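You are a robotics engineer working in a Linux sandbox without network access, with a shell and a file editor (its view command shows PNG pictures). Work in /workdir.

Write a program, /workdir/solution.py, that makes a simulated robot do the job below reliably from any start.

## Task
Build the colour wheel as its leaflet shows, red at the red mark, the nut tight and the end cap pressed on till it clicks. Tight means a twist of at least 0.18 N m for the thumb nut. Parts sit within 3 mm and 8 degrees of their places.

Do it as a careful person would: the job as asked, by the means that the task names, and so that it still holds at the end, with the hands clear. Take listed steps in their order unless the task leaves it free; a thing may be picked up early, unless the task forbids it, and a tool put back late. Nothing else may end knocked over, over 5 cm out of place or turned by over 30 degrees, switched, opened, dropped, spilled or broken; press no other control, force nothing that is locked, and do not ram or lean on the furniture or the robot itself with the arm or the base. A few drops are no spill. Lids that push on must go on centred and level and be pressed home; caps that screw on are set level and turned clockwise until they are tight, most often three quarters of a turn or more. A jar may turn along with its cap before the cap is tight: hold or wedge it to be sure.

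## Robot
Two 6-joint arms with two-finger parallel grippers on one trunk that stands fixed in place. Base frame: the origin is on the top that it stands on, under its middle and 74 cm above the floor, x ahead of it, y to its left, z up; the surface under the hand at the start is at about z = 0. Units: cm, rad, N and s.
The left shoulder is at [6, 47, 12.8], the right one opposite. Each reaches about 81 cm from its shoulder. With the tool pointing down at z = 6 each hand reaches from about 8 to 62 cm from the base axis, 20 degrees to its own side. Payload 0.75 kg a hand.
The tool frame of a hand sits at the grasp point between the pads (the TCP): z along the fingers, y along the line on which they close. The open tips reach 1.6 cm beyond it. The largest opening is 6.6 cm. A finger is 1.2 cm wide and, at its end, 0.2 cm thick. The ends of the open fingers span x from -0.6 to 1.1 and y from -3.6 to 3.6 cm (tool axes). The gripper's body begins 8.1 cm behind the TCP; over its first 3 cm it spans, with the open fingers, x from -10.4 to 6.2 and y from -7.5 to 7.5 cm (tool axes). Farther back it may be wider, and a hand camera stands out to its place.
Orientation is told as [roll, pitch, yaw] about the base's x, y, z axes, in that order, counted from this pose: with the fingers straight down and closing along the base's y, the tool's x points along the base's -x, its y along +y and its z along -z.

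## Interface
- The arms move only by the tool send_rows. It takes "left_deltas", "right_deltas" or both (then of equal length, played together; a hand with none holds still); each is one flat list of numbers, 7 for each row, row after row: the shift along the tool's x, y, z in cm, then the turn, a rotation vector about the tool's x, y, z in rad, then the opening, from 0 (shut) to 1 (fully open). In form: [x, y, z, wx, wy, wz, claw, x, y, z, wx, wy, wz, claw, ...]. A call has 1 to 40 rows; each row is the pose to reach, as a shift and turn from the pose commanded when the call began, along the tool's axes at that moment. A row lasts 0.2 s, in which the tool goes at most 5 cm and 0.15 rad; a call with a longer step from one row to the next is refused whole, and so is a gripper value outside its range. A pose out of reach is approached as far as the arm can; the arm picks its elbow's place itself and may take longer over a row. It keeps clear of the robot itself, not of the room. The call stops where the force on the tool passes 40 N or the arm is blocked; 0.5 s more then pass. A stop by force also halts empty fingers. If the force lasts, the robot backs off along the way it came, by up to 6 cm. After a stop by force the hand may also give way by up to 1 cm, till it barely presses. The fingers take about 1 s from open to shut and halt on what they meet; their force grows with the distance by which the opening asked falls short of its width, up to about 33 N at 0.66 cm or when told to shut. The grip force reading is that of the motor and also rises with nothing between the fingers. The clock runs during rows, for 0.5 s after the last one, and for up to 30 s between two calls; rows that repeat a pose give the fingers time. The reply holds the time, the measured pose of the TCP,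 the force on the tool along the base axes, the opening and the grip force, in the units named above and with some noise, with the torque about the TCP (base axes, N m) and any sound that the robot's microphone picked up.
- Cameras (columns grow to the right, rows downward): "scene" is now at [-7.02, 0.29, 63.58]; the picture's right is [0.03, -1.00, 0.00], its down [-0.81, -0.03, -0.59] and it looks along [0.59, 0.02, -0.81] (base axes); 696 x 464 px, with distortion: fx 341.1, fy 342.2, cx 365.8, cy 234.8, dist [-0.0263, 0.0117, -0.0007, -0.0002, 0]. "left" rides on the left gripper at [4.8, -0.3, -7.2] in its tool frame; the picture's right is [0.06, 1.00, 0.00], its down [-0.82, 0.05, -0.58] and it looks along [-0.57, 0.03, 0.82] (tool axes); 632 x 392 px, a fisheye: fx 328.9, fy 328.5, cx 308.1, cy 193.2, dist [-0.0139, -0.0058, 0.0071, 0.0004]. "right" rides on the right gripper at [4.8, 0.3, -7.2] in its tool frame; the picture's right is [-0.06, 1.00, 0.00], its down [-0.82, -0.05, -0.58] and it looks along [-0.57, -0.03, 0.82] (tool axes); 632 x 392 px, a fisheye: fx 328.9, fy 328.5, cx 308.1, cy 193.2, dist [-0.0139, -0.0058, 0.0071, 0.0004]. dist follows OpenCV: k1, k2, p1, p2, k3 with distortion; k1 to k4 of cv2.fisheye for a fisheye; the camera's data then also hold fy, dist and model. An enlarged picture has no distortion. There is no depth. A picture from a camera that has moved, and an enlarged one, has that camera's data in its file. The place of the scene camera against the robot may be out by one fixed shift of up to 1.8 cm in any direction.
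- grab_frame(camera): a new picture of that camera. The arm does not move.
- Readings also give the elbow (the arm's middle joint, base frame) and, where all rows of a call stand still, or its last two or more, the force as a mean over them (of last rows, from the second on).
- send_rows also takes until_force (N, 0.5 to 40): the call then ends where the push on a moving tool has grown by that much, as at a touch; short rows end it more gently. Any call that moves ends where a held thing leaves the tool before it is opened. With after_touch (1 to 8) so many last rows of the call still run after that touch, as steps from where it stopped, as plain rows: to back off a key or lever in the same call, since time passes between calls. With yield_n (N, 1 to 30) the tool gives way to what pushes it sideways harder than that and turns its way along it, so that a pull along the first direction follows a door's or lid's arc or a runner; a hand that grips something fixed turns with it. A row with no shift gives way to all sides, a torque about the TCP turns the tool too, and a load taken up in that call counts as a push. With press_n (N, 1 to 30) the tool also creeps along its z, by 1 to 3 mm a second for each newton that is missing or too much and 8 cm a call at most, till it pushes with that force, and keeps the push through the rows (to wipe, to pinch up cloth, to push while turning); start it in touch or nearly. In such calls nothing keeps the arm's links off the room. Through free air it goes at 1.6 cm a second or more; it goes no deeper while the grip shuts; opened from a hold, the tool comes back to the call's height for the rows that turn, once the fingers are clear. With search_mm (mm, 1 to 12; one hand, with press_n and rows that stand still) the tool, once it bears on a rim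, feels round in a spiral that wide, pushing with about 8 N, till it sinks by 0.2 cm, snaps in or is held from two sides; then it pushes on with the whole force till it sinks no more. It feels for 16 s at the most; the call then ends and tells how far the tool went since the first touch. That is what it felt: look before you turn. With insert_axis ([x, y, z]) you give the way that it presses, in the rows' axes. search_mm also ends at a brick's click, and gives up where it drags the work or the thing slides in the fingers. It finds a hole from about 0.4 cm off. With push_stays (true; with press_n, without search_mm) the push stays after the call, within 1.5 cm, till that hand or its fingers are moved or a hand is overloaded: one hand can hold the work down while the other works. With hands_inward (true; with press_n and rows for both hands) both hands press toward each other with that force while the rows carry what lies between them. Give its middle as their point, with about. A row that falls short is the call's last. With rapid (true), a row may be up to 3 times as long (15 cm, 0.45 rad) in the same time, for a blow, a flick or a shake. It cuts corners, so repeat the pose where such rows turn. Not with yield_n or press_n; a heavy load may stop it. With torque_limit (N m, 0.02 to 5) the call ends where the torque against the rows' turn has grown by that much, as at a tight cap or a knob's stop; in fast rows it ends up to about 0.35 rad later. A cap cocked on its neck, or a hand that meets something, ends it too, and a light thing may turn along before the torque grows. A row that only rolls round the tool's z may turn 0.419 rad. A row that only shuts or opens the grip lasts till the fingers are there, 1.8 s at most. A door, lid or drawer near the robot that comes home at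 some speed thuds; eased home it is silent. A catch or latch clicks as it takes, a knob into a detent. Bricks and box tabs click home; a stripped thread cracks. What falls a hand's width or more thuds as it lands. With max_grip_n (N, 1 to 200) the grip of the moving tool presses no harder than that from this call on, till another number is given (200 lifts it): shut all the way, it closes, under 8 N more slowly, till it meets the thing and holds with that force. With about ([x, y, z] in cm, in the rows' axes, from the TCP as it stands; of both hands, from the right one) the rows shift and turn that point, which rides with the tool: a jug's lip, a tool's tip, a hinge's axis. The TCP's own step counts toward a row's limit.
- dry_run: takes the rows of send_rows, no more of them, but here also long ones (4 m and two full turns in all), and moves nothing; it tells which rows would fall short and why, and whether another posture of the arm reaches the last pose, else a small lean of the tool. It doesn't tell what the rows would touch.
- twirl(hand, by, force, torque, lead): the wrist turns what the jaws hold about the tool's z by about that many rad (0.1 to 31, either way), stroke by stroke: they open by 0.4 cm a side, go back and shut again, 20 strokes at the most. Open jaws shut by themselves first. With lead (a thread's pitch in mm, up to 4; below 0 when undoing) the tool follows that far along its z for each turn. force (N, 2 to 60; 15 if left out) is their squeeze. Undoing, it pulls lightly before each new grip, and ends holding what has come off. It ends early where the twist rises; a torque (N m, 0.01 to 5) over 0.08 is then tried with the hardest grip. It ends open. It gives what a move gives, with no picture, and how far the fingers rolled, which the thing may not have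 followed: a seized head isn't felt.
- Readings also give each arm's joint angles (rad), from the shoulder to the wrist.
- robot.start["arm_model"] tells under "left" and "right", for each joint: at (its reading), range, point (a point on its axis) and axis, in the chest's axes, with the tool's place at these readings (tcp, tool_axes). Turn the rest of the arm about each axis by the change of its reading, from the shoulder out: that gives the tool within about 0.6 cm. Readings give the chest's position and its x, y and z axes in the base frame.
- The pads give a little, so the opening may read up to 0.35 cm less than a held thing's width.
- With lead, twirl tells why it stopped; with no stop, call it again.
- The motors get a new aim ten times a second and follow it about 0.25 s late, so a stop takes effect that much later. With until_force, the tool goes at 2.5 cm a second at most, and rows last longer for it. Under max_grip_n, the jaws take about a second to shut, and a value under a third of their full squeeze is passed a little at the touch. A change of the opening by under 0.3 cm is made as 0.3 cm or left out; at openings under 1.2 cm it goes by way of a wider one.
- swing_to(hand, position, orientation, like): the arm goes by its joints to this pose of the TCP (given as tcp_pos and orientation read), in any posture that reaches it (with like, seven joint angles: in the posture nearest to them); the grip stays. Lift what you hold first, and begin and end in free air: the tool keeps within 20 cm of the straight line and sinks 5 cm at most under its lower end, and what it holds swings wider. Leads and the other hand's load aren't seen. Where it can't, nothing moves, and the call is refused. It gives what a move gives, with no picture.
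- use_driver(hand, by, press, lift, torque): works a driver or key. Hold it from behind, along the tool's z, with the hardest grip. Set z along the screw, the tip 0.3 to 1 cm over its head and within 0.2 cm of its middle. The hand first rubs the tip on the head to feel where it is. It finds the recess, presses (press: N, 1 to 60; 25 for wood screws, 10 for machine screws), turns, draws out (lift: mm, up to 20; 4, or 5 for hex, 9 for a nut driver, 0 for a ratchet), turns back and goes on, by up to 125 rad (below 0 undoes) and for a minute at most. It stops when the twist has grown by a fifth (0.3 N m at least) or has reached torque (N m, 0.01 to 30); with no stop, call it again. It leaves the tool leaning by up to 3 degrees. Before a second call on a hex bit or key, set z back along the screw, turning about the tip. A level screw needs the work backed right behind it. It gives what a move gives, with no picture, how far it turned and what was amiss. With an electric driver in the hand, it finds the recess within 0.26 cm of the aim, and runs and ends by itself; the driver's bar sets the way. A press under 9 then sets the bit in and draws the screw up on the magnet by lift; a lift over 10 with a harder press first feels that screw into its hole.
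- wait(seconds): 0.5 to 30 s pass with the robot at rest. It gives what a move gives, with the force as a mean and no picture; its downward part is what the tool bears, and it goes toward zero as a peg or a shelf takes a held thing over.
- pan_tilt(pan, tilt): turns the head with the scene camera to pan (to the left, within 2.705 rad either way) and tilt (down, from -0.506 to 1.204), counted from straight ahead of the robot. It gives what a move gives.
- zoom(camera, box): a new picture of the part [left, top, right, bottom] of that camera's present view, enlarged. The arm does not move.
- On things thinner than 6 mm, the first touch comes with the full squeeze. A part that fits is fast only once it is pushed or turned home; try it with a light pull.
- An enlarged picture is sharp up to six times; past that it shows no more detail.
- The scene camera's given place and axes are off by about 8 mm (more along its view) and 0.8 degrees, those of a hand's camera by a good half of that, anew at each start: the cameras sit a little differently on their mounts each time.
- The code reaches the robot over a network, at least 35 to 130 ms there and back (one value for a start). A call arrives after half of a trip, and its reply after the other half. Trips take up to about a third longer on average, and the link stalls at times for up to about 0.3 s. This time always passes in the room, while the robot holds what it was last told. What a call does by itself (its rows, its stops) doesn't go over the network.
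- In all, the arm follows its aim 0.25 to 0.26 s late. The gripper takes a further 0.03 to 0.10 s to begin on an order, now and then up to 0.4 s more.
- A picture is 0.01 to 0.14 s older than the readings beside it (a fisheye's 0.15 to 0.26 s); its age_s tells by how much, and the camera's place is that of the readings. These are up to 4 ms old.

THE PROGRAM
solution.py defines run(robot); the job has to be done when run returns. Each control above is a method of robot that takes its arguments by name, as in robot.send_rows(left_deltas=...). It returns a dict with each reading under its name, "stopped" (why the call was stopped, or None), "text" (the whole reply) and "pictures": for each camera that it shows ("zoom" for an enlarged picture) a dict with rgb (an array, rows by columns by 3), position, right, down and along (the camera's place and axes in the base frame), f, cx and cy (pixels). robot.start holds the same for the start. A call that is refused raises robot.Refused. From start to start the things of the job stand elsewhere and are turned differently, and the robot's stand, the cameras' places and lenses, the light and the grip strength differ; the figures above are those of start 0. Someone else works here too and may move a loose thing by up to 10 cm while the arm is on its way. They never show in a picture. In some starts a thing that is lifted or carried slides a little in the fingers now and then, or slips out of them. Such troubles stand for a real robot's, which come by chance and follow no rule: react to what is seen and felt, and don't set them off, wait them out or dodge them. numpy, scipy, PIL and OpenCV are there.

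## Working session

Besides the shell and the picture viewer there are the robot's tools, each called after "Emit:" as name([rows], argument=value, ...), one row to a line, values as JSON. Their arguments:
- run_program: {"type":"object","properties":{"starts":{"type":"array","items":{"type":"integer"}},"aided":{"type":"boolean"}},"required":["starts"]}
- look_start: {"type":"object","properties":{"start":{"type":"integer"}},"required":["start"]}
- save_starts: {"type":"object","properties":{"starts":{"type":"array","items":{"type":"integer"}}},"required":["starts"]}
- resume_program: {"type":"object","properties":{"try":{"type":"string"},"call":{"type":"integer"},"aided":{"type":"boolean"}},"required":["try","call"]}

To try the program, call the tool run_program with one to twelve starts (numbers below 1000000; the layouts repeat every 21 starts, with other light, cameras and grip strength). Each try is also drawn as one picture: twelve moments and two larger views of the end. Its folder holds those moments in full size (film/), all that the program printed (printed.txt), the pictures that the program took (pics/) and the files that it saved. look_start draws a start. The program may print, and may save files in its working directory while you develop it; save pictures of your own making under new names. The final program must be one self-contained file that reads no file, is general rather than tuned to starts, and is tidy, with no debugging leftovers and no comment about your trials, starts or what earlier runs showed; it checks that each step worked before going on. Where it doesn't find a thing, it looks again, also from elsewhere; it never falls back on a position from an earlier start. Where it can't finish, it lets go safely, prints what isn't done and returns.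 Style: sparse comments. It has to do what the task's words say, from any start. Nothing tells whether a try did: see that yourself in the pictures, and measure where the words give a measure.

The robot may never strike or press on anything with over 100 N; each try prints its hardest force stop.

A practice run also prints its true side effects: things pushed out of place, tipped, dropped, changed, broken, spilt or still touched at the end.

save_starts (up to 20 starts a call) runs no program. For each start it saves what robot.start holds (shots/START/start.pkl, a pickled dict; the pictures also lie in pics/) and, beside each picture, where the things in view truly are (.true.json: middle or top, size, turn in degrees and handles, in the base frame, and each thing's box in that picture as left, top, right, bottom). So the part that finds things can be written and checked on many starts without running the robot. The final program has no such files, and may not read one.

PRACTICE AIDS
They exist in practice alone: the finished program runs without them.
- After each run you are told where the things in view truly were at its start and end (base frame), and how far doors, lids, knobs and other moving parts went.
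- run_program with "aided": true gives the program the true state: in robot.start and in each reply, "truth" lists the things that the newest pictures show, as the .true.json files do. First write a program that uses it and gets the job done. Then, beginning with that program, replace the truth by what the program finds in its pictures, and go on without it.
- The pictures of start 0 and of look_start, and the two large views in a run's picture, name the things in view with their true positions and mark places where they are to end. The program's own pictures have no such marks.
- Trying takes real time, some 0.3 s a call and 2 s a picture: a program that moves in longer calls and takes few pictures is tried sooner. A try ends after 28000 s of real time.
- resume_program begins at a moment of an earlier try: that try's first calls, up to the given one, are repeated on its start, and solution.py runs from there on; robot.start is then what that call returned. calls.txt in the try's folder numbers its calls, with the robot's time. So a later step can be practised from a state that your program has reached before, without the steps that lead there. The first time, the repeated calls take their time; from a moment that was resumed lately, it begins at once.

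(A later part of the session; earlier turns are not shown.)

```bash
cd /workdir/dev; cat src/e_arm.py; cat dev.py; cat x1.py
```

```text
# ---------------------------------------------------------------- arms

JOINTS = [0, 1, 3, 4, 5, 6]
WAIST, ROLL, ELBOW = 1.31, 2.85, 9.5
STIFFNESS = np.array([280, 280, 280, 60, 60, 30])
SAG = np.array([0, -0.005, -0.028, 0, 0, 0])


class Arm:
    """One arm, steered by its joints so that their offsets, sag and friction can be allowed for."""

    def __init__(self, robot, side):
        self.robot, self.side = robot, side
        start = robot.start
        model, chest = start["arm_model"][side], frame(start["chest axes"], start["chest position"])
        self.zero, self.range = np.take(model["at"], JOINTS), np.take(model["range"], JOINTS, 0)
        self.points = apply(chest, np.take(model["point"], JOINTS, 0))
        self.axes = np.take(model["axis"], JOINTS, 0) @ chest[:3, :3].T
        self.axes /= norm(self.axes, axis=1, keepdims=True)
        self.twists = np.zeros((6, 4, 4))
        self.twists[:, :3, :3] = np.cross(np.eye(3), self.axes[:, None])
        self.twists[:, :3, 3] = np.cross(self.points, self.axes)
        self.tool_at_zero = chest @ frame(model["tool_axes"], model["tcp"])
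        self.shoulder, elbow, wrist = self.points[[1, 2, 4]]
        self.wrist, self.mirror = apply(inv(self.tool_at_zero), wrist), -np.sign(self.shoulder[1])
        self.stretch = norm(elbow - self.shoulder) + norm(wrist - elbow)
        self.q, self.slack, self.claw, self.snapped = self.zero, np.zeros(6), 1.0, False
        self.read(start)
        self.stated_mount = inv(self.forward(self.q)) @ View(start["pictures"][side]).stated
        self.base, self.offsets, self.mount = np.eye(4), np.zeros(6), self.stated_mount
        self.white, self.setbacks = None, []

    def chain(self, q):
        turn = (q - self.zero)[:, None, None]
        links = np.eye(4) + np.sin(turn) * self.twists + (1 - np.cos(turn)) * (self.twists @ self.twists)
        return np.array(list(itertools.accumulate(links, np.matmul)))

    def forward(self, q):
        return self.chain(q)[-1] @ self.tool_at_zero

    def jacobian(self, q):
        chain = self.chain(q)
        T = chain[-1] @ self.tool_at_zero
        axes = (chain[:, :3, :3] @ self.axes[..., None])[..., 0]
        points = (chain[:, :3, :3] @ self.points[..., None])[..., 0] + chain[:, :3, 3]
        return T, np.c_[np.cross(axes, T[:3, 3] - points), axes].T

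    def inverse(self, goal, q):
        for _ in range(20):
            T, J = self.jacobian(q)
            error = np.r_[goal[:3, 3] - T[:3, 3], cv2.Rodrigues(goal[:3, :3] @ T[:3, :3].T)[0].ravel()]
            step = np.linalg.solve(J, error)
            q = q + step / max(1, 2 * abs(step).max())
            if abs(step).max() < 1e-4:
                break
        return q

    def tool_at(self, q):
        return self.base @ self.forward(q + self.offsets)

    @property
    def tool(self):
        return self.tool_at(self.q)

    def posture(self, T):
        """For poses of the tool: spare reach, the waist's turn inward, the elbow's way outward, wrist pitch and roll."""
        T = inv(self.base) @ T
        wrist = T[..., :3, :3] @ self.wrist + T[..., :3, 3] - self.shoulder
        distance, heading = norm(wrist, axis=-1), np.arctan2(wrist[..., 1], wrist[..., 0])
        rise, bend = np.arcsin(wrist[..., 2] / distance), np.arccos(np.minimum(distance / self.stretch, 1))
        forearm, y, z = polar(np.cos(rise - bend), heading, np.sin(rise - bend)), T[..., :3, 1], T[..., :3, 2]
        hinge, waist = np.cross(forearm, z), self.mirror * heading
        roll = self.mirror * np.arctan2((np.cross(hinge, y) * z).sum(-1), (hinge * y).sum(-1)) - self.offsets[5]
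        elbow = -self.stretch / 2 * np.cos(rise + bend) * np.sin(waist)
        return self.stretch - distance, waist, elbow, np.arccos((forearm * z).sum(-1)), roll

    def strain(self, T):
        """How near the arm is to its limits, and to poses where it has failed; infinite beyond its limits."""
        spare, waist, elbow, pitch, roll = self.posture(T)
        rooms = np.array([(spare - 0.6) / 5, (WAIST - waist) * 10, 2 * (ELBOW - elbow),
                          (self.range[4, 1] - 0.08 - pitch) * 10, (self.range[5, 1] - 0.08 - abs(roll)) * 3])
        strain = np.where((rooms > 0).all(0), (1 / (0.18 + abs(rooms))).sum(0), np.inf)
        return strain + sum(weight * np.maximum(0, 1 - apart(T, failed) / 2) for failed, weight in self.setbacks)

    def berth(self, T, width):
        """For poses of the tool: how far the hand is from where the robot would halt it before its own mount."""
        points = np.vstack([PALM, *(finger_hull(side, width)[[0, 4, 8, 11, 23]].reshape(-1, 3) for side in (-1, 1))])
        points = apply(inv(self.base) @ T, points) - self.shoulder * (1, 1, 0)
        return norm(points - np.clip(points, (-10, -2.9, -10), (4.6, 2.9, 6.2)), axis=-1).min(-1) - 7.15

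    def joints(self, T):
        """The joint readings at which the tool truly is at T, or None if it can't get there."""
        spare, waist, elbow, pitch, roll = self.posture(T)
        if spare < 0.25 or waist > WAIST + 0.025 or elbow > ELBOW + 0.7:
            return None
        q = self.inverse(inv(self.base) @ T, np.array([waist, 0.2, 1.3, 0, pitch, roll])) - self.offsets
        return q if (q > self.range[:, 0] + 0.01).all() and (q < self.range[:, 1] - 0.01).all() else None

    def need(self, T):
        q = self.joints(T)
        if q is None:
            raise Trouble(f"the {self.side} hand can't reach its goal")
        return q

    def read(self, reply):
        T = pose(*reply[self.side + "_tcp_pos"])
        T[:3, :3] = Rotation.from_euler("xyz", reply[self.side + "_orientation"]).as_matrix()
        self.q = self.inverse(T @ DOWN, np.take(reply[self.side + "_joint angles"], JOINTS))
        self.width, self.squeeze, self.reply = reply[self.side + "_width"], reply[self.side + "_grip_force"], reply
        self.snapped |= any(sound in str(reply.get("heard")) for sound in ("snap", "click"))

    def friction(self, q):
        """How far the command has to lead each joint before it moves."""
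        reach = norm(self.forward(q)[:2, 3] - self.shoulder[:2])
        return np.array([3.5, 1.5 + 0.21 * reach, 8, 3, 3, 4]) / 1000

    def rows(self, path):
        """The rows for a list of joint positions, with the last one and the lead of its command."""
        origin, rows, last, lead = inv(self.forward(self.q + SAG + self.slack)), [], self.q, self.slack
        row = np.zeros(6)
        for q in path:
            turning = abs(q - last) > 3e-4
            lead, last = np.where(turning, self.friction(q) * np.sign(q - last), lead), np.where(turning, q, last)
            turn, row = row[3:], unpose(origin @ self.forward(last + SAG + lead))
            if norm(row[3:] - turn) > PI:
                row[3:] *= 1 - 2 * PI / norm(row[3:])
            rows += [*row, self.claw]
        return {self.side + "_deltas": [float(x) for x in rows]}, last, lead

    def send(self, path, free=True, **options):
        """Plays a list of joint positions. With free, nothing but friction holds the arm back."""
        for begin in range(0, len(path), 40):
            before = self.q
            rows, last, lead = self.rows(path[begin:begin + 40])
            self.read(self.robot.send_rows(**rows, **options))
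            if self.reply["stopped"] or "out of reach" in self.reply["text"]:
                self.slack = -SAG
                if "left the tool" in self.reply["text"]:
                    raise Trouble(f"a part slipped out of the {self.side} hand")
                return False
            self.slack, band = last + lead - self.q, self.friction(self.q)
            if free:
                moved = (abs(self.q - before) > 1.5e-3) & (last != before)
                self.slack = np.where(moved, band * np.sign(lead), np.clip(self.slack, -band, band))
        return True

    def route(self, goals, pace=1.0):
        """Joint positions on the way through some poses."""
        path, last = [], self.q
        for q in map(self.need, goals):
            way = self.jacobian((q + last) / 2)[1] @ (q - last)
            count = int(max(norm(way[:3]) / 2.6, norm(way[3:]) / 0.1, abs(q - last).max() / 0.1) / pace + 1 + 1 / pace)
            share = np.linspace(0, 1, count + 1)[1:, None]
            path += [*(last + (q - last) * (share - 0.04 * np.sin(2 * PI * share))), q]
            last = q
        return path

    def allows(self, *goals):
        """Whether the arm keeps clear of the robot itself on the way through some poses."""
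        return "short" not in self.robot.dry_run(**self.rows(self.route(goals, 3)[:40])[0])["text"]

    def swing(self, *goals):
        if not self.send(self.route(goals)):
            raise Trouble(f"the {self.side} hand was stopped on its way")

    def glide(self, goal, stride=0.5, free=True, **options):
        """Goes to a pose in a straight line."""
        start = self.tool
        way = unpose(inv(start) @ goal)
        count = int(max(norm(way[:3]) / stride, norm(way[3:]) / 0.08)) + 1
        path = [self.need(start @ pose(*way * k / count)) for k in range(1, count + 1)]
        return self.send(path + path[-1:], free, **options)

    def miss(self, goal, point=(0, 0, 0)):
        return apply(goal, point) - apply(self.tool, point)

    def settle(self, goal, across, height, point=(0, 0, 0), tries=5):
        """Brings a point of the tool close to its goal, at last with the wrist, which sticks least."""
        for _ in range(tries):
            miss, turn = self.miss(goal, point), unpose(inv(self.tool) @ goal)[3:]
            note("  miss", miss, np.degrees(turn))
            coarse = abs(miss[2]) > height or norm(turn) > 0.02 or norm(miss[:2]) > 0.3
            if not coarse and norm(miss[:2]) < across:
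                return True
            step = self.need(goal) - self.q
            if norm(miss) > 1.5 or norm(turn) > 0.07:
                self.glide(goal)
                continue
            if coarse:
                step[abs(step) < 1.2e-3] = 0
            else:
                step = self.nod(point, miss) + np.eye(6)[5] * step[5] * (abs(step[5]) > 4e-3)
            self.send([self.q + step] * 3)
        return False

    def nod(self, point, shift):
        """The turn of the wrist that shifts a point of the tool sideways."""
        J = np.array([apply(self.tool_at(self.q + e * 1e-4), point) - apply(self.tool, point) for e in np.eye(6)[3:5]]).T / 1e-4
        return np.r_[0, 0, 0, np.linalg.solve(J[:2], shift[:2]), 0]

    def rise(self, height):
        """Goes straight up, as far as the arm can."""
        goals = [raised(self.tool, z) for z in np.arange(height, 0.2, -0.5)]
        goal = next((T for T in goals if self.joints(T) is not None), self.tool)
        for _ in range(4):
            if self.miss(goal)[2] > 0.6:
                self.glide(goal, 0.8)

    def bear(self, force):
        """Pushes straight down with about that force, without leaning the tool."""
        step = self.jacobian(self.q)[1][2] / 100 / STIFFNESS * -force
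        self.send([self.q + step * share for share in (0.25, 0.5, 0.75, 1, 1, 1)], False)

    def ease(self):
        self.bear(0.5)

    def search(self, force, width):
        """Feels for a hole in a spiral; True if the held thing sank into it."""
        down = -(self.base @ self.forward(self.q + SAG + self.slack))[2, :3]
        if not self.send([self.q] * 2, False, press_n=force, search_mm=width, insert_axis=[float(x) for x in down]):
            return True
        rows = [float(x) for k in range(1, 8) for x in (*0.2 * k * down, 0, 0, 0, self.claw)]
        self.read(self.robot.send_rows(**{self.side + "_deltas": rows}, until_force=1))  # a stop resets the command
        self.slack = -SAG
        return False

    @property
    def rolled(self):
        return self.mirror * self.q[5]

    def roll(self, to, step, **options):
        """Turns the wrist alone, to an angle counted clockwise from its middle. False if it was stopped."""
        whole = np.clip(to, -ROLL, ROLL) - self.rolled
        for by in [whole / 2] * 2 if abs(whole) > 3 else [whole]:
            turns = [*np.linspace(0, by, int(abs(by) / step) + 2)[1:], by, by]
            rows = [x for turn in turns for x in (0, 0, 0, 0, 0, float(turn), self.claw)]
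            self.read(self.robot.send_rows(**{self.side + "_deltas": rows}, **options))
            if self.reply["stopped"]:
                self.slack = -SAG
                return False
        return True

    @property
    def push(self):
        return self.reply[self.side + "_ft_force"][2]

    @property
    def twist(self):
        return self.reply[self.side + "_wrist_torque"][2]

    def jaws(self, width):
        self.claw = float(np.clip(width / FULL_OPEN, 0, 1))
        self.send([self.q] * 2, False)

    def look(self):
        """A picture from the hand's camera, with the fingers masked."""
        time.sleep(0.3)  # the picture is older than the readings
        view = View(self.robot.grab_frame(camera=self.side)["pictures"][self.side])
        view.mount = self.mount @ inv(self.forward(self.q) @ self.stated_mount) @ view.stated
        view.pose, view.white = self.tool @ view.mount, self.white
        view.cover_fingers(inv(view.mount), self.width)
        return view

    def calibrate(self, sightings, fingers=None):
        """Fits the base, the joints' offsets and the camera's mount to sightings of the wheel."""
        def unpack(x):
            return pose(*x[:6]) @ base, x[6:12], pose(*x[12:]) @ self.stated_mount

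        def errors(x):
            base, offsets, mount = unpack(x)
            seen = [unpose(base @ self.forward(q + offsets) @ mount @ T) / (0.04, 0.04, 0.05, 0.002, 0.002, 0.002)
                    for q, T in sightings]
            prior = np.r_[x[3:5] / 0.005, offsets / (0.005, 0.007, 0.007, 0.04, 0.03, 0.03), x[12:15] / 0.6, x[15:] / 0.007]
            if fingers is not None:
                prior = np.r_[prior, (mount[:3, 3] - fingers) / 0.03]
            return np.r_[np.ravel(seen), prior]

        base = pose(*self.base[:3, 3], rz=yaw_of(self.base))
        fit = least_squares(errors, np.zeros(18), loss="soft_l1", f_scale=2, x_scale="jac")
        self.base, self.offsets, self.mount = unpack(fit.x)
        return np.abs(fit.fun[:6 * len(sightings)]).reshape(-1, 6).max(1)


# ---- dev only
import pickle, time, traceback, os
np.set_printoptions(suppress=True, precision=2, linewidth=200)
LOG = []
NOTES = open("notes.txt", "w")
def note(*a):
    a = [np.r_[x[:3], np.degrees(x[3:])] if isinstance(x, np.ndarray) and x.shape == (6,) and a[0] != "calib" else round(float(x), 2) if isinstance(x, (float, np.floating)) else x for x in a]
    print(f"#{CALL0 + len(LOG)}", *a, file=NOTES, flush=True)
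CALL0 = 0
class Rec:
    def __init__(s, r): s.r = r; s.start = r.start; s.Refused = r.Refused
    def __getattr__(s, n):
        def f(**k):
            r = getattr(s.r, n)(**k)
            LOG.append((n, k, {a: b for a, b in r.items() if a != "pictures"}))
            if r.get("stopped"): note("STOP", r["stopped"])
            for l in r["text"].splitlines():
                if not l.startswith(("t:", "left", "right", "chest", "head", "every row", "stopped in")) and n not in ("zoom", "grab_frame"): note("TEXT", l)
            return r
        return f
VIEWS = []
def _wrap(name):
    old = getattr(View, name)
    def f(self, *a, **k):
        r = old(self, *a, **k)
        VIEWS.append((getattr(self, "call", -1), name, r, [x for x in a if isinstance(x, np.ndarray)], next((n for n, s in SHAPES.items() if s is a[0]), None)))
        return r
    setattr(View, name, f)
SHAPES = {n: globals()[n] for n in "COLOUR_BLOCK SHADE_BLOCK HUB POINTER COLLAR NUT CAP".split()}
_wrap("fit_shape"); _wrap("fit_wheel")
_init = View.__init__
def _vi(self, p): _init(self, p); self.call = CALL0 + len(LOG)
View.__init__ = _vi
POSES = {}
def _keep(cls, name):
    old = getattr(cls, name)
    def f(self, *a, **k):
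        v = old(self, *a, **k)
        POSES[v.call] = {n: getattr(v, n, None) for n in ("pose", "mount", "white")}; POSES[v.call]["width"] = getattr(self, "width", None)
        return v
    setattr(cls, name, f)
_keep(Arm, "look"); _keep(Builder, "close_up"); _keep(Builder, "overview")
def state(b):
    return dict(call=CALL0 + len(LOG), b={k: v for k, v in b.__dict__.items() if k not in ("robot", "arms", "parts", "placed", "table", "active", "lens", "held", "grip", "setback")},
                lens={k: v for k, v in b.lens.__dict__.items() if k not in ("image", "levels")},
                arms=[{k: v for k, v in a.__dict__.items() if k != "robot"} for a in b.arms], lies=[p.lies for p in b.parts],
                placed=[b.parts.index(p) for p in b.placed], active=b.arms.index(b.active) if b.active else None)
STATES = {}
def check(b, tag):
    STATES[tag] = pickle.loads(pickle.dumps(state(b))); note("CHECKPOINT", tag)
def restore(robot, run, tag):
    global CALL0
    d = pickle.load(open(f"/workdir/runs/{run}/log.pkl", "rb")); s = d["states"][tag]; CALL0 = s["call"]
    b = Builder.__new__(Builder); b.__dict__.update(s["b"]); b.robot = robot; b.arms = []; b.setback = (Trouble, robot.Refused, np.linalg.LinAlgError)
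    for x in s["arms"]:
        a = Arm.__new__(Arm); a.__dict__.update(x); a.setbacks = []; a.snapped = False; a.robot = robot; b.arms.append(a)
    b.parts = leaflet(); b.held = b.grip = b.aim = None; b.wheel_lost = False
    for p, l in zip(b.parts, s["lies"]): p.lies = l
    b.placed = [b.parts[i] for i in s["placed"]]; b.active = None if s["active"] is None else b.arms[s["active"]]
    b.table = Table.__new__(Table); b.table.__dict__.update(d["table"]); b.table.robot = [(FOOT, b.arms[0].base)] + [(h, b.arms[0].base @ pose(*a.shoulder[:2])) for a in b.arms for h in (MOUNT, SHOULDER)]; b.lens = View.__new__(View); b.lens.__dict__.update(s["lens"])
    return b
def dump(b):
    pickle.dump(dict(log=LOG, views=VIEWS, poses=POSES, states=STATES, table={k: v for k, v in b.table.__dict__.items() if k != "robot"} if b and b.table else None, call0=CALL0), open("log.pkl", "wb"))
def run(robot):
    b = Builder(Rec(robot))
    try:
        b.prepare()
        check(b, "ready")
        for i in range(17):
            b.assemble(b.parts[i]); check(b, i)
        b.park(b.active)
    except Exception:
        traceback.print_exc(file=NOTES)
    dump(b); NOTES.flush()
```

```bash
cd /workdir/dev; cat n.sh; ./n.sh 039_start55 430 530 | cut -c1-200
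```

```text
#!/bin/bash
awk -v a=$2 -v b=$3 '{n=substr($1,2)+0; if (n>=a && n<=b) print}' ../runs/$1/notes.txt | grep -v -E "stops so far|hardest press|${4:-zzzz}" | cut -c1-210
#430 close [  2.81  15.73  -1.84  -0.2    0.17 -30.82] 0.94 0.99
#431   miss [-0.1  -0.15 -0.09] [-0.59  1.01  0.18]
#432   miss [-0.01  0.   -0.05] [-0.02  0.24 -0.12]
#434 at grip [-0.1  -0.03 -0.03 -0.09  0.16  0.04] -0.2
#435 width 3.28 22.6
#436 way [0, 5, 15, 1] [0, 0, 0] 41
#439 hold [ 0.04  0.05 -0.49  0.25 -0.78  0.09] 0.9 84
#439 TROUBLE the hub slid in the fingers
#441 way [0, 15, 1] [0, 0] 31
#444 hold [-0.02 -0.11 -0.02  0.02  0.01 -0.02] 0.95 88
#446 set down [ 0.23 -0.03  0.51  0.07 -0.7   0.1 ] 16.1
#449 plan hub 3.76 left [0.3 0.  4.4 0.  0.  0. ] [  4.14  15.82  -2.7   -0.21  -0.69 -44.9 ] [ 0.  0.  0. -0.  0.  0.] fit 25.5
#449 way [0, 1] [0] 1
#452 found hub 0.88 [  4.05  15.87  -1.91  -0.52  -0.03 -46.  ]
#454 close [  4.05  15.92  -1.83  -0.16   0.19 -44.88] 0.94 0.99
#455   miss [0.31 0.12 0.09] [-0.64 -0.17 -0.2 ]
#456   miss [-0.16  0.27 -0.24] [-0.09  0.64 -0.38]
#459 at grip [ 0.08  0.15  0.13 -0.31  0.21 -0.14] 2.8
#460 width 3.25 22.5
#461 way [0, 5, 15, 1] [0, 0, 0] 49
#464 hold [-0.04 -0.   -0.02  0.13  0.33 -0.03] 0.99 87
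#464 wheel [ 0.2  -0.49 -0.08  0.02  0.08  0.01] 0.89 241
#465   miss [-0.23 -0.04 -0.15] [ 0.13  0.5  -0.03]
#466   miss [ 0.06  0.1  -0.1 ] [-0.11 -0.26 -0.11]
#467   miss [ 0.02 -0.08  0.09] [ 0.24 -0.13 -0.27]
#468   miss [-0.    0.16 -0.15] [-0.23 -0.05 -0.23]
#469 aimed [ 0.09  0.07  8.55  0.45 -0.11 -0.15]
#470 in [ 0.04  0.07  7.81  0.34 -0.01 -0.18] [8.2, -13.8, 2.2]
#471 hold [-0.   -0.02 -0.03 -0.01 -0.08 -0.  ] 0.95 84
#471 wheel [ 0.19 -0.5  -0.08  0.07  0.08 -0.  ] 0.91 244
#472 slid [-0.05 -0.11  5.64 -0.    0.02 -0.13] [5.9, -8.2, 0.9]
#473 slid [ 0.03 -0.23  5.25 -1.98 -1.    0.26] [-4.6, 7.6, 18.9]
#474 slid [-0.02 -0.04  0.87  0.5   0.3  -0.21] [3.5, -6.3, 4.1]
#475 slid [-0.01 -0.04 -0.27  0.13  0.16 -0.18] [6.4, -12.4, 1.4]
#476 wheel [ 0.21 -0.47 -0.08 -0.02  0.09  0.06] 0.73 170
#479 wheel [ 0.15 -0.42 -0.08  0.05  0.17 -0.01] 0.92 358
#479 on wheel hub [-0.05  0.06  0.12 -0.07 -0.19  0.06] 0.99 0.95
#479 CHECKPOINT 12
#480 plan pointer 20.46 left [  0.01  -0.15   1.99   5.71 -11.45  -0.57] [ 17.79   2.81  -1.89  -0.74  -0.46 -97.03] [ -2.   30.   -2.7   0.    0.  -45. ] set_down 41.51
#480 way [0, 3, 14, 1] [0, 0, 0] 39
#483 found pointer 0.57 [17.68  2.84 -1.9   0.63 -0.86 83.81]
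#485 close [ 17.67   2.79  -1.93   0.7    0.68 -96.23] 0.81 0.45
#486   miss [-0.15 -0.35  0.23] [-0.05 -0.51  0.15]
#487   miss [ 0.08  0.1  -0.08] [ 0.12 -0.08 -0.07]
#489 at grip [-0.14  0.04  0.1  -0.1   0.    0.09] 7.9
#490 width 1.77 22.4
#491 way [0, 5, 14, 1] [0, 0, 0] 48
#494 hold [-0.   -0.06 -0.05 -1.25 -1.07 -0.02] 0.87 68
#496 set down [ 0.57  0.24  0.73  0.53 -1.52  0.33] 35.7
#497 STOP stopped in row 1 (left hand): the force on the tool passed its limit at 47 N (the readings are from after the stop); the commanded pose is now the measured one
#499 plan pointer 3.13 left [0.3  0.   1.78 0.   0.   0.  ] [ -1.43  29.77  -2.7   -0.1   -1.65 -44.66] [ 0.  -0.   3.8 -0.   0.   0. ] fit 11.68
#499 way [0, 1] [0] 1
#502 found pointer 0.7 [ -1.12  30.06  -2.12   1.51  -0.65 -44.61]
#504 close [ -1.18  30.09  -1.97   2.02  -0.11 -44.45] 0.87 0.73
#505   miss [-0.04 -0.19  0.14] [ 0.15  0.34 -0.08]
#506   miss [-0.02  0.01  0.16] [-0.38  0.61  0.3 ]
#508 at grip [-0.15 -0.06 -0.06 -0.07 -0.16  0.03] -2.1
#509 width 1.74 22.3
#510 way [0, 5, 15, 1] [0, 0, 0] 38
#513 hold [-0.04 -0.02 -0.25  0.    0.23  0.71] 0.81 64
#513 wheel [ 0.16 -0.43 -0.08  0.05  0.2   0.03] 0.94 218
#515 hold [-0.01  0.01 -0.   -0.04 -0.22 -0.07] 0.78 62
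#515 wheel [ 0.13 -0.41 -0.06  0.06  0.21 -0.02] 0.95 234
#516   miss [ 0.04  0.14 -0.14] [-0.06 -0.1  -0.23]
#517   miss [-0.1  -0.2   0.08] [ 0.57 -0.07 -0.09]
#518   miss [-0.01  0.07  0.15] [-0.22 -0.17 -0.23]
#518 aimed [ 0.01 -0.07  8.5  -0.21  0.17 -0.23]
#520 in [-0.23  0.31  8.13 -0.29  0.64 -0.23] [6.2, -12.2, 4.0]
#523 hold [ 0.01  0.02 -0.01 -0.26 -0.52 -0.06] 0.82 66
#523 wheel [ 0.18 -0.39 -0.05  0.08  0.22 -0.04] 0.95 211
#524   miss [-0.06  0.03  0.08] [-0.09  0.04  0.06]
#524 aimed [ 0.14 -0.13  8.57 -0.09 -0.04  0.06]
#526 in [ 0.1  -0.22  8.14 -0.78 -0.29 -0.07] [6.7, -10.9, 4.5]
#529 hold [-0.04 -0.02 -0.04  0.04  0.03  0.03] 0.8 64
#529 wheel [ 0.14 -0.41 -0.08  0.07  0.21 -0.04] 0.94 235
#530   miss [-0.07  0.05  0.09] [ 0.2   0.02 -0.06]
```

```bash
cd /workdir/dev; cat src/a_geom.py src/b_shapes.py src/b_zparts.py
```

```text
"""Builds the colour wheel. Lengths are in cm, angles in rad.

The working frame is the wheel's: origin at the foot of the post, x toward the red mark, z up.
"""
import copy
import functools
import itertools
import time
from types import SimpleNamespace

import cv2
import numpy as np
from numpy.linalg import inv, norm
from scipy.ndimage import gaussian_filter1d, maximum_filter1d, uniform_filter1d
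from scipy.optimize import least_squares
from scipy.signal import fftconvolve
from scipy.sparse.csgraph import dijkstra
from scipy.spatial.transform import Rotation

PI = np.pi
BOARD, TABLE = -1.8, -2.7
RIM, POST_TOP, POST_RADIUS, PEG_TOP, CAP_TOP = 10.72, 8.3, 0.4, 1.0, 1.5
TIP, PAD_X, FULL_OPEN = 1.6, 0.3, 6.6
DOWN = np.diag([-1.0, 1.0, -1.0, 1.0])


class Trouble(Exception):
    """A step did not work out."""


# ---------------------------------------------------------------- geometry

def pose(x=0.0, y=0.0, z=0.0, rx=0.0, ry=0.0, rz=0.0):
    T = np.eye(4)
    T[:3, :3] = cv2.Rodrigues(np.array([rx, ry, rz], float))[0]
    T[:3, 3] = x, y, z
    return T


def unpose(T):
    return np.r_[T[:3, 3], Rotation.from_matrix(T[:3, :3]).as_rotvec()]


def frame(axes, origin):
    T = np.eye(4)
    T[:3, :3] = Rotation.from_matrix(np.array(axes, float).T).as_matrix()
    T[:3, 3] = origin
    return T


def apply(T, points):
    if T.ndim > 2:
        return points @ T[..., :3, :3].swapaxes(-1, -2) + T[..., None, :3, 3]
    return np.asarray(points) @ T[:3, :3].T + T[:3, 3]


def polar(r, angle, z=0.0):
    r, angle, z = np.broadcast_arrays(r, angle, z)
    return np.stack([r * np.cos(angle), r * np.sin(angle), z], -1).astype(float)


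def yaw_of(T):
    return np.arctan2(T[1, 0] - T[0, 1], T[0, 0] + T[1, 1])


def tilt_of(T):
    return np.arccos(np.clip(T[2, 2], -1, 1))


def tipped(T):
    return tilt_of(T) > 0.9


def apart(A, B, axes=3):
    """How far poses are apart, with their turn counted as a length."""
    return norm((A - B)[..., :axes, 3], axis=-1) + 4 * norm((A - B)[..., :3, :3], axis=(-2, -1))


def first(items):
    return items[0]


def raised(T, height):
    return pose(z=height) @ T


def at_height(T, z):
    return raised(T, z - T[2, 3])


def line(a, b, spacing):
    count = max(2, round(norm(np.subtract(b, a)) / spacing))
    return np.linspace(a, b, count + 1)[:-1]


def arc(radius, start, end, spacing):
    count = max(12, round(abs(end - start) * radius / spacing))
    return polar(radius, np.linspace(start, end, count + 1)[:-1])


# ---------------------------------------------------------------- shapes

STEP, LINE, DOUBLE_LINE = 0, 1, 2


def edges(points, tangents, kind=STEP, level=0.0, weight=1.0):
    """Rows of x, y, z, tangent, kind, the level above which things hide the edge, and weight."""
    rows = np.empty((len(points), 9))
    rows[:, :3], rows[:, 3:6], rows[:, 6:] = points, tangents, (kind, level, weight)
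    return rows


def ring(radius, count, centre=(0, 0, 0), **more):
    angle = np.arange(count) * 2 * PI / count
    return edges(polar(radius, angle) + centre, polar(1, angle + PI / 2), **more)


def moved(T, rows):
    return np.c_[apply(T, rows[:, :3]), rows[:, 3:6] @ T[:3, :3].T, rows[:, 6:]]


class Shape:
    """An outline with round holes, extruded from z = foot to z = height and gripped across y."""

    def __init__(self, outline, height, width, depth, holes=(), bore=0.0, foot=0.0, spin=0.0):
        self.outline, self.height, self.width, self.depth, self.foot = outline, height, width, depth, foot
        self.holes, self.bore, self.spin, self.faint = holes, bore, spin, 0.05
        self.sides, self.tilts = [PI / 2], [PI / 2]
        self.size, self.solid = norm(outline, axis=1).max(), np.vstack([outline, outline + (0, 0, height)])
        self.turns = np.array([pose(rz=a) for a in np.arange(0, 2 * PI - 0.01, spin or PI / 12)])
        self.reversed = pose(z=height, ry=PI)

    def attitudes(self):
        """The poses in which it rests, centred on the origin: upright, then on each of its sides."""
        yield np.eye(4)
        for side, tilt in itertools.product(self.sides, self.tilts):
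            T = pose(rx=-tilt) @ pose(rz=PI / 2 - side)
            points = apply(T, self.solid)
            yield pose(*-points.mean(0)[:2], -points[:, 2].min()) @ T

    def faces(self, eye):
        """The heights of the face that is nearer to an eye and of the other one, and whether the first shows."""
        near, far = sorted((self.height, self.foot), key=lambda z: abs(z - eye[2]))
        return near, far, not self.foot <= eye[2] <= self.height

    def edges(self, view, T, level=1.0, weight=1.0):
        """The edges that a camera sees when the shape lies at T in its frame."""
        eye = inv(T)[:3, 3]
        near, far, face_on = self.faces(eye)
        chord = np.roll(self.outline, -1, 0) - self.outline
        along = chord / norm(chord, axis=1, keepdims=True)
        middle = self.outline + chord / 2
        facing = ((eye - middle) * np.cross(along, (0, 0, 1))).sum(1) > 0
        top, foot = middle + (0, 0, near), middle + (0, 0, far)
        uv, normal = view.normals(T, top, along)
        distinct = abs(((view.project(apply(T, foot)) - uv) * normal).sum(1)) > 5
        rows = [edges(top, along, STEP, level, weight)[np.where(facing, distinct, face_on)],
                edges(foot, along, STEP, level - 0.5, weight)[facing]]
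        convex = np.cross(np.roll(along, 1, 0), along)[:, 2] > 0
        for corner in self.outline[convex & (facing != np.roll(facing, 1))]:
            side = line((0, 0, self.foot), (0, 0, self.height), 0.25)[1:]
            rows.append(edges(corner + side, (0, 0, 1), STEP, level, weight))
        rows += [ring(self.bore, 16, (x, y, near), level=level, weight=weight) for x, y in self.holes if face_on]
        return np.vstack(rows)


class Dome(Shape):
    """A cup, open below and bevelled above, so dark that little but its silhouette and its mouth show."""

    def __init__(self, radius, height, depth, bore, crown, top):
        super().__init__(disc(radius, height).outline, height, 2 * radius, depth, bore=bore)
        self.rings = np.array([self.outline * r / radius + (0, 0, z) for r, z in ((radius, 0), (radius, height), (crown, top))])
        self.solid, self.tilts = self.rings.reshape(-1, 3), [PI / 2, PI - np.arctan2(top - height, radius - crown), PI]

    def edges(self, view, T, level=1.0, weight=1.0):
        eye, rings = inv(T)[:3, 3], self.rings
        along, slants = np.cross((0, 0, 2 / self.width), self.outline), np.diff(rings, axis=0)
        walls = (np.cross(along, slants) * (eye - rings[:2])).sum(-1) > 0
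        facing = np.vstack([[eye[2] < 0] * len(along), walls, [eye[2] > rings[2, 0, 2]] * len(along)])
        rows = [edges(rings[k], along)[(facing[k] != facing[k + 1]) | facing[k] * (k == 1)] for k in range(3)]
        for k, i in np.argwhere(walls != np.roll(walls, 1, 1)):
            rows.append(edges(line(rings[k, i], rings[k + 1, i], 0.15)[1:], slants[k, i] / norm(slants[k, i])))
        rows = np.vstack(rows + [ring(self.bore, 20)] * bool(eye[2] < -0.2 * norm(eye)))
        return edges(rows[:, :3], rows[:, 3:6], STEP, level, weight)


def sector(inner, outer, half, height, depth, hole, gap):
    """A block of a ring; its y axis points away from the wheel's middle."""
    a, b = half - gap / outer, half - gap / inner
    outline = np.vstack([arc(outer, -a, a, 0.25), line(polar(outer, a), polar(inner, b), 0.25),
                         arc(inner, b, -b, 0.25), line(polar(inner, -b), polar(outer, -a), 0.25)])
    radius = (inner + outer) / 2
    shape = Shape(apply(pose(y=-radius, rz=PI / 2), outline), height, outer - inner, depth,
                  [(side * hole[1], hole[0] - radius) for side in (-1, 1)], 0.34, spin=2 * PI)
    shape.radius, shape.sides = radius, [PI / 2, -PI / 2, -half]
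    return shape


def disc(radius, height, depth=0.0, bore=0.0, foot=0.0):
    outline = polar(radius, np.arange(48) * 2 * PI / 48)
    return Shape(outline, height, 2 * radius, depth, [(0, 0)] if bore else [], bore, foot)


def needle(half, shoulder, width, height, depth, bore):
    corners = [(half, 0, 0), (shoulder, width / 2, 0), (-shoulder, width / 2, 0)]
    corners = np.vstack([corners, np.negative(corners)])
    outline = np.vstack([line(a, b, 0.3) for a, b in zip(corners, np.roll(corners, -1, 0))])
    return Shape(outline, height, width, depth, [(0, 0)], bore, spin=PI)


COLOUR_BLOCK = sector(5.5, 9.39, PI / 8, 1.5, 1.15, (7.265, 1.6), 0.07)
SHADE_BLOCK = sector(2.23, 5.29, PI / 4, 2.7, 1.0, (3.48, 1.4), 0.07)
HUB = disc(1.75, 3.8, 1.0, 0.45)
HUB.faint = 0.025
POINTER = needle(7.8, 5.8, 1.8, 0.8, 0.62, 0.45)
COLLAR = disc(1.1, 0.8, 0.62, 0.45)
NUT = disc(1.5, 1.4, 1.0, 0.425, foot=0.5)
CAP = Dome(0.745, 1.15, 0.8, 0.4, 0.42, CAP_TOP)
NUT.reversed = CAP.reversed = np.eye(4)
WHEEL = disc(RIM, PEG_TOP)
MOUNT, SHOULDER, FOOT = disc(11.2, 1.0), disc(7.0, 9.0), disc(5.6, 1.0)
POST = disc(POST_RADIUS, POST_TOP - 0.1)


def wheel_print():
    rows = [ring(2.19, 24, kind=LINE), ring(5.32, 60, kind=DOUBLE_LINE), ring(9.3, 100, kind=LINE), ring(RIM, 100)]
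    for count, inner, outer in ((8, 5.7, 9.1), (4, 2.5, 5.1)):
        for angle in (np.arange(count) + 0.5) * 2 * PI / count:
            rows.append(edges(line(polar(inner, angle), polar(outer, angle), 0.3), polar(1, angle), LINE))
    for angle in (-MARK, MARK):
        rows.append(edges(line(polar(9.6, angle), polar(10.6, angle), 0.15), polar(1, angle)))
    return np.vstack(rows)


@functools.cache
def finger_hull(side, width):
    """Four corners at each of many sections through a finger, in the tool's frame."""
    section = [(0.55, 0.0, 0.2, TIP), (2.3, 0.4, 2.3, -3.7), (2.8, 0.5, 2.6, -5.6)]
    rings = [[(PAD_X + sx * x, side * (width / 2 + y), z) for sx in (-1, 1) for y in (near, far)]
             for x, near, far, z in section]
    return np.vstack([np.linspace(a, b, 12) for a, b in zip(rings, rings[1:])])


def finger_edges(width):
    rows = []
    for side in (-1, 1):
        corner = np.array([-0.18, side * width / 2, TIP])
        for way in ((0.9, 0, 0), (-0.8, side * 0.215, -2.5)):
            rows.append(edges(np.linspace(corner, corner + way, 14)[1:], way / norm(way)))
    return np.vstack(rows)


def gripper_body():
    """Points on the outside of the gripper's body and its camera, in the tool's frame."""
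    boxes = [((-10.4, -7.5, -11.1), (6.2, 7.5, -8.1)), ((2.5, -2.5, -9.0), (7.5, 2.5, -6.3))]
    return np.array([point for low, high in boxes for point in itertools.product(
        *(np.linspace(a, b, int((b - a) / 2) + 2) for a, b in zip(low, high)))])


MARK = np.radians(21.0)
PRINT = wheel_print()
BODY = gripper_body()
SHUT_TIPS = np.vstack([np.linspace(*finger_hull(side, 0)[[0, 11]], 60).reshape(-1, 3) for side in (-1, 1)])
PALM = np.array([(x, side * y, z) for x, y, z in ((6.6, 1.5, -11.9), (0, 8, -8.9), (-4, 7, -10.3)) for side in (-1, 1)])


# ---------------------------------------------------------------- parts and grips

LEANS = (0, 0.2, -0.2, 0.35, -0.35, 0.45, -0.45, 0.55, -0.55, -0.62)
BARE_HAND = SimpleNamespace(tool=np.eye(4), turns=np.eye(4)[None], opening=0.0)


class Grip:
    """A way to hold a shape: the tool's pose in the shape's frame.

    The rough ones only serve to bring a part from an awkward place to a better one.
    """

    def __init__(self, shape, flip, lean, roll, along):
        self.width, self.opening, self.turns, self.rest = shape.width, shape.width + 1.2, shape.turns, np.eye(4)
        self.cost = lean_cost(lean) + 40 * abs(roll) + 8 * abs(along)
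        self.rough = any((roll, along, abs(lean) > 0.4))
        self.unfit = 60 * (lean != 0 and shape in (SHADE_BLOCK, COLLAR))
        depth = shape.depth - abs(roll) * shape.width / 2
        beyond = (depth / 2 - 0.5 * abs(np.sin(lean))) / np.cos(lean)
        at = pose(y=-shape.radius) @ pose(rz=along) @ pose(y=shape.radius) if along else np.eye(4)
        self.tool = (at @ pose(z=shape.height - depth / 2, rz=flip) @ pose(rx=roll) @ pose(ry=lean) @ DOWN
                     @ pose(-PAD_X, 0, beyond - TIP))


class Righting:
    """A way to hold a shape that has tipped over, and the tilt at which it is let go to fall upright."""
    rough = True

    def __init__(self, shape, width, point, lean, twist, depth, tilt):
        self.width, self.opening, self.turns, self.cost = width, width + 1.2, shape.turns, 25 * ((tilt > 1) + int(tilt > 2))
        heading = pose(rz=np.arctan2(point[1], point[0]))
        self.tool = pose(*point) @ heading @ pose(ry=lean) @ pose(rz=twist) @ DOWN @ pose(-PAD_X, 0, depth - TIP)
        pivot = heading @ pose(apply(inv(heading), shape.outline)[:, 0].min())
        rest = pivot @ pose(ry=-tilt) @ inv(pivot)
        self.rest = raised(rest, -apply(rest, shape.solid)[:, 2].min())


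class Push:
    """A way to shove a shape with the shut fingertips: where the tool begins and how it shifts."""
    GAP, opening = 0.9, 0.0

    def __init__(self, shape, point, way, result, yaw, lean):
        self.result, self.cost = result, lean_cost(lean) + 0.3 * norm(way)
        tool = pose(rz=yaw) @ pose(ry=lean) @ DOWN
        x, y, z = apply(tool, SHUT_TIPS).T
        low, inner = z < z.min() + max(shape.height - 0.7, 0.3), np.sign(np.cross(point, way)[2])
        back = pose(-x[low].max() - self.GAP, -inner * (inner * y[low]).max(), 0.4 - z.min())
        self.tool = pose(*point, rz=np.arctan2(way[1], way[0])) @ back @ tool
        self.shift = pose(*way * (1 + self.GAP / norm(way)))


def lean_cost(lean):
    return 8 * abs(lean) + 12 * lean ** 2


@functools.cache
def grips(shape):
    flips = (0, PI) if shape.spin > PI else (0,)
    alongs = (0, 0.22, -0.22) if shape is COLOUR_BLOCK else (0,)
    rolls = [roll for roll in (0, 0.1, -0.1, 0.18, -0.18) if abs(roll) * shape.width < shape.depth - 0.4]
    return [Grip(shape, *how) for how in itertools.product(flips, LEANS, rolls, alongs)]


@functools.cache
def rightings(shape):
    """Grips by the two faces and, for round shapes, across them. Some just move a shape, or right it part of the way."""
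    height = CAP_TOP if shape is CAP else shape.height
    tilt = min(np.arctan2(shape.width, height) - 0.2, 0.8)
    points = shape.outline[::len(shape.outline) // 20 if shape.spin else len(shape.outline)] + (0, 0, height / 2)
    found = [Righting(shape, height, point, PI / 2, twist, min(1.2, 0.65 * shape.width), tilt)
             for point, twist, tilt in itertools.product(points, (PI / 2, -PI / 2), (tilt, PI / 2))]
    if not shape.spin:
        found += [Righting(shape, shape.width, (0, 0, max(0.6 * height, height - 1.2)), lean, twist, 0.4, tilt)
                  for lean, twist in itertools.product((1.0, 1.15, 1.3), (0, PI))]
        found += [Righting(shape, shape.width, (0, 0, share * height), rest + lean, twist, 0.4, rest) for share, rest, lean, twist
                  in itertools.product((0.25, 0.5), shape.tilts[:2], (-0.3, 0, 0.25, 0.5), (0, PI))]
    return found


@functools.cache
def strokes(shape):
    """For each stroke that shoves a shape without slipping: the pushes with all turns and leans of the tool."""
    stances = list(itertools.product(np.arange(16) * PI / 8, (0, 0.25, -0.25, 0.45, -0.45, 0.58, -0.58, -0.68)))
    chord = np.roll(shape.outline, -1, 0) - shape.outline
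    inward = np.cross((0, 0, 1), chord / norm(chord, axis=1, keepdims=True))
    smooth = np.flatnonzero((np.roll(inward, 2, 0) * np.roll(inward, -3, 0)).sum(1) > 0.7)
    found = []
    for i, slant in itertools.product(smooth[::len(smooth) // 14], (-0.4, 0, 0.4)):
        step, result = apply(pose(rz=slant), 0.25 * inward[i]), np.eye(4)
        lever = np.cross((0, 0, 1), shape.outline[i])
        for count in range(1, 25):
            local = step @ result[:3, :3]
            if local @ inward[i] < 0.75 * norm(step):
                break
            turn = lever @ local / (0.45 * shape.size ** 2 + lever @ lever)
            result = result @ pose(*(local - turn * lever), rz=turn)
            if count in (10, 16, 24):
                found.append([Push(shape, shape.outline[i], count * step, result, *stance) for stance in stances])
    return found


class Part:
    def __init__(self, name, shape, colour, seat):
        self.name, self.shape, self.colour, self.seat = name, shape, colour, seat
        self.top = seat[2, 3] + shape.height
        self.lies, self.last, self.missed, self.upset = None, None, [], False

    def odds(self, T):
        """A part that was lost is seldom far from where it was last."""
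        return 1.0 if self.last is None else np.interp(norm((T - self.last)[:2, 3]), (12, 24), (1, 0.6))


def leaflet():
    """The parts in the order of the leaflet, with their colours (see tones) and their seats."""
    colours = dict(red=(-0.69, 0.86, 0.04), orange=(-0.74, 0.53, -0.87), yellow=(-0.2, 0.1, -0.85),
                   green=(-0.52, -0.46, -0.54), teal=(-0.67, -0.96, 0.07), blue=(-0.47, -0.31, 0.58),
                   purple=(-0.72, 0.39, 0.8), pink=(-0.03, 0.52, 0.37))
    shades = dict(white=(0.22, -0.03, 0.07), grey=(-0.49, -0.04, 0.07), black=(-1.05, -0.01, 0.08),
                  brown=(-0.86, 0.31, -0.21))
    parts = []
    for shape, names in ((COLOUR_BLOCK, colours), (SHADE_BLOCK, shades)):
        for k, (name, colour) in enumerate(names.items()):
            seat = pose(rz=-2 * PI * k / len(names)) @ pose(shape.radius, rz=-PI / 2)
            parts.append(Part(name + " block", shape, colour, seat))
    z = 0.0
    for name, shape, colour in (("hub", HUB, (-0.2, 0.15, -0.24)), ("pointer", POINTER, (-1.08, -0.02, 0.06)),
                                ("collar", COLLAR, (-0.3, 0.0, 0.03)), ("thumb nut", NUT, (-0.82, 0.21, -0.9))):
        parts.append(Part(name, shape, colour, pose(z=z)))
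        z += shape.height
    return parts + [Part("end cap", CAP, (-1.2, -0.01, 0.06), pose(z=POST_TOP + 0.5 - CAP_TOP))]
```

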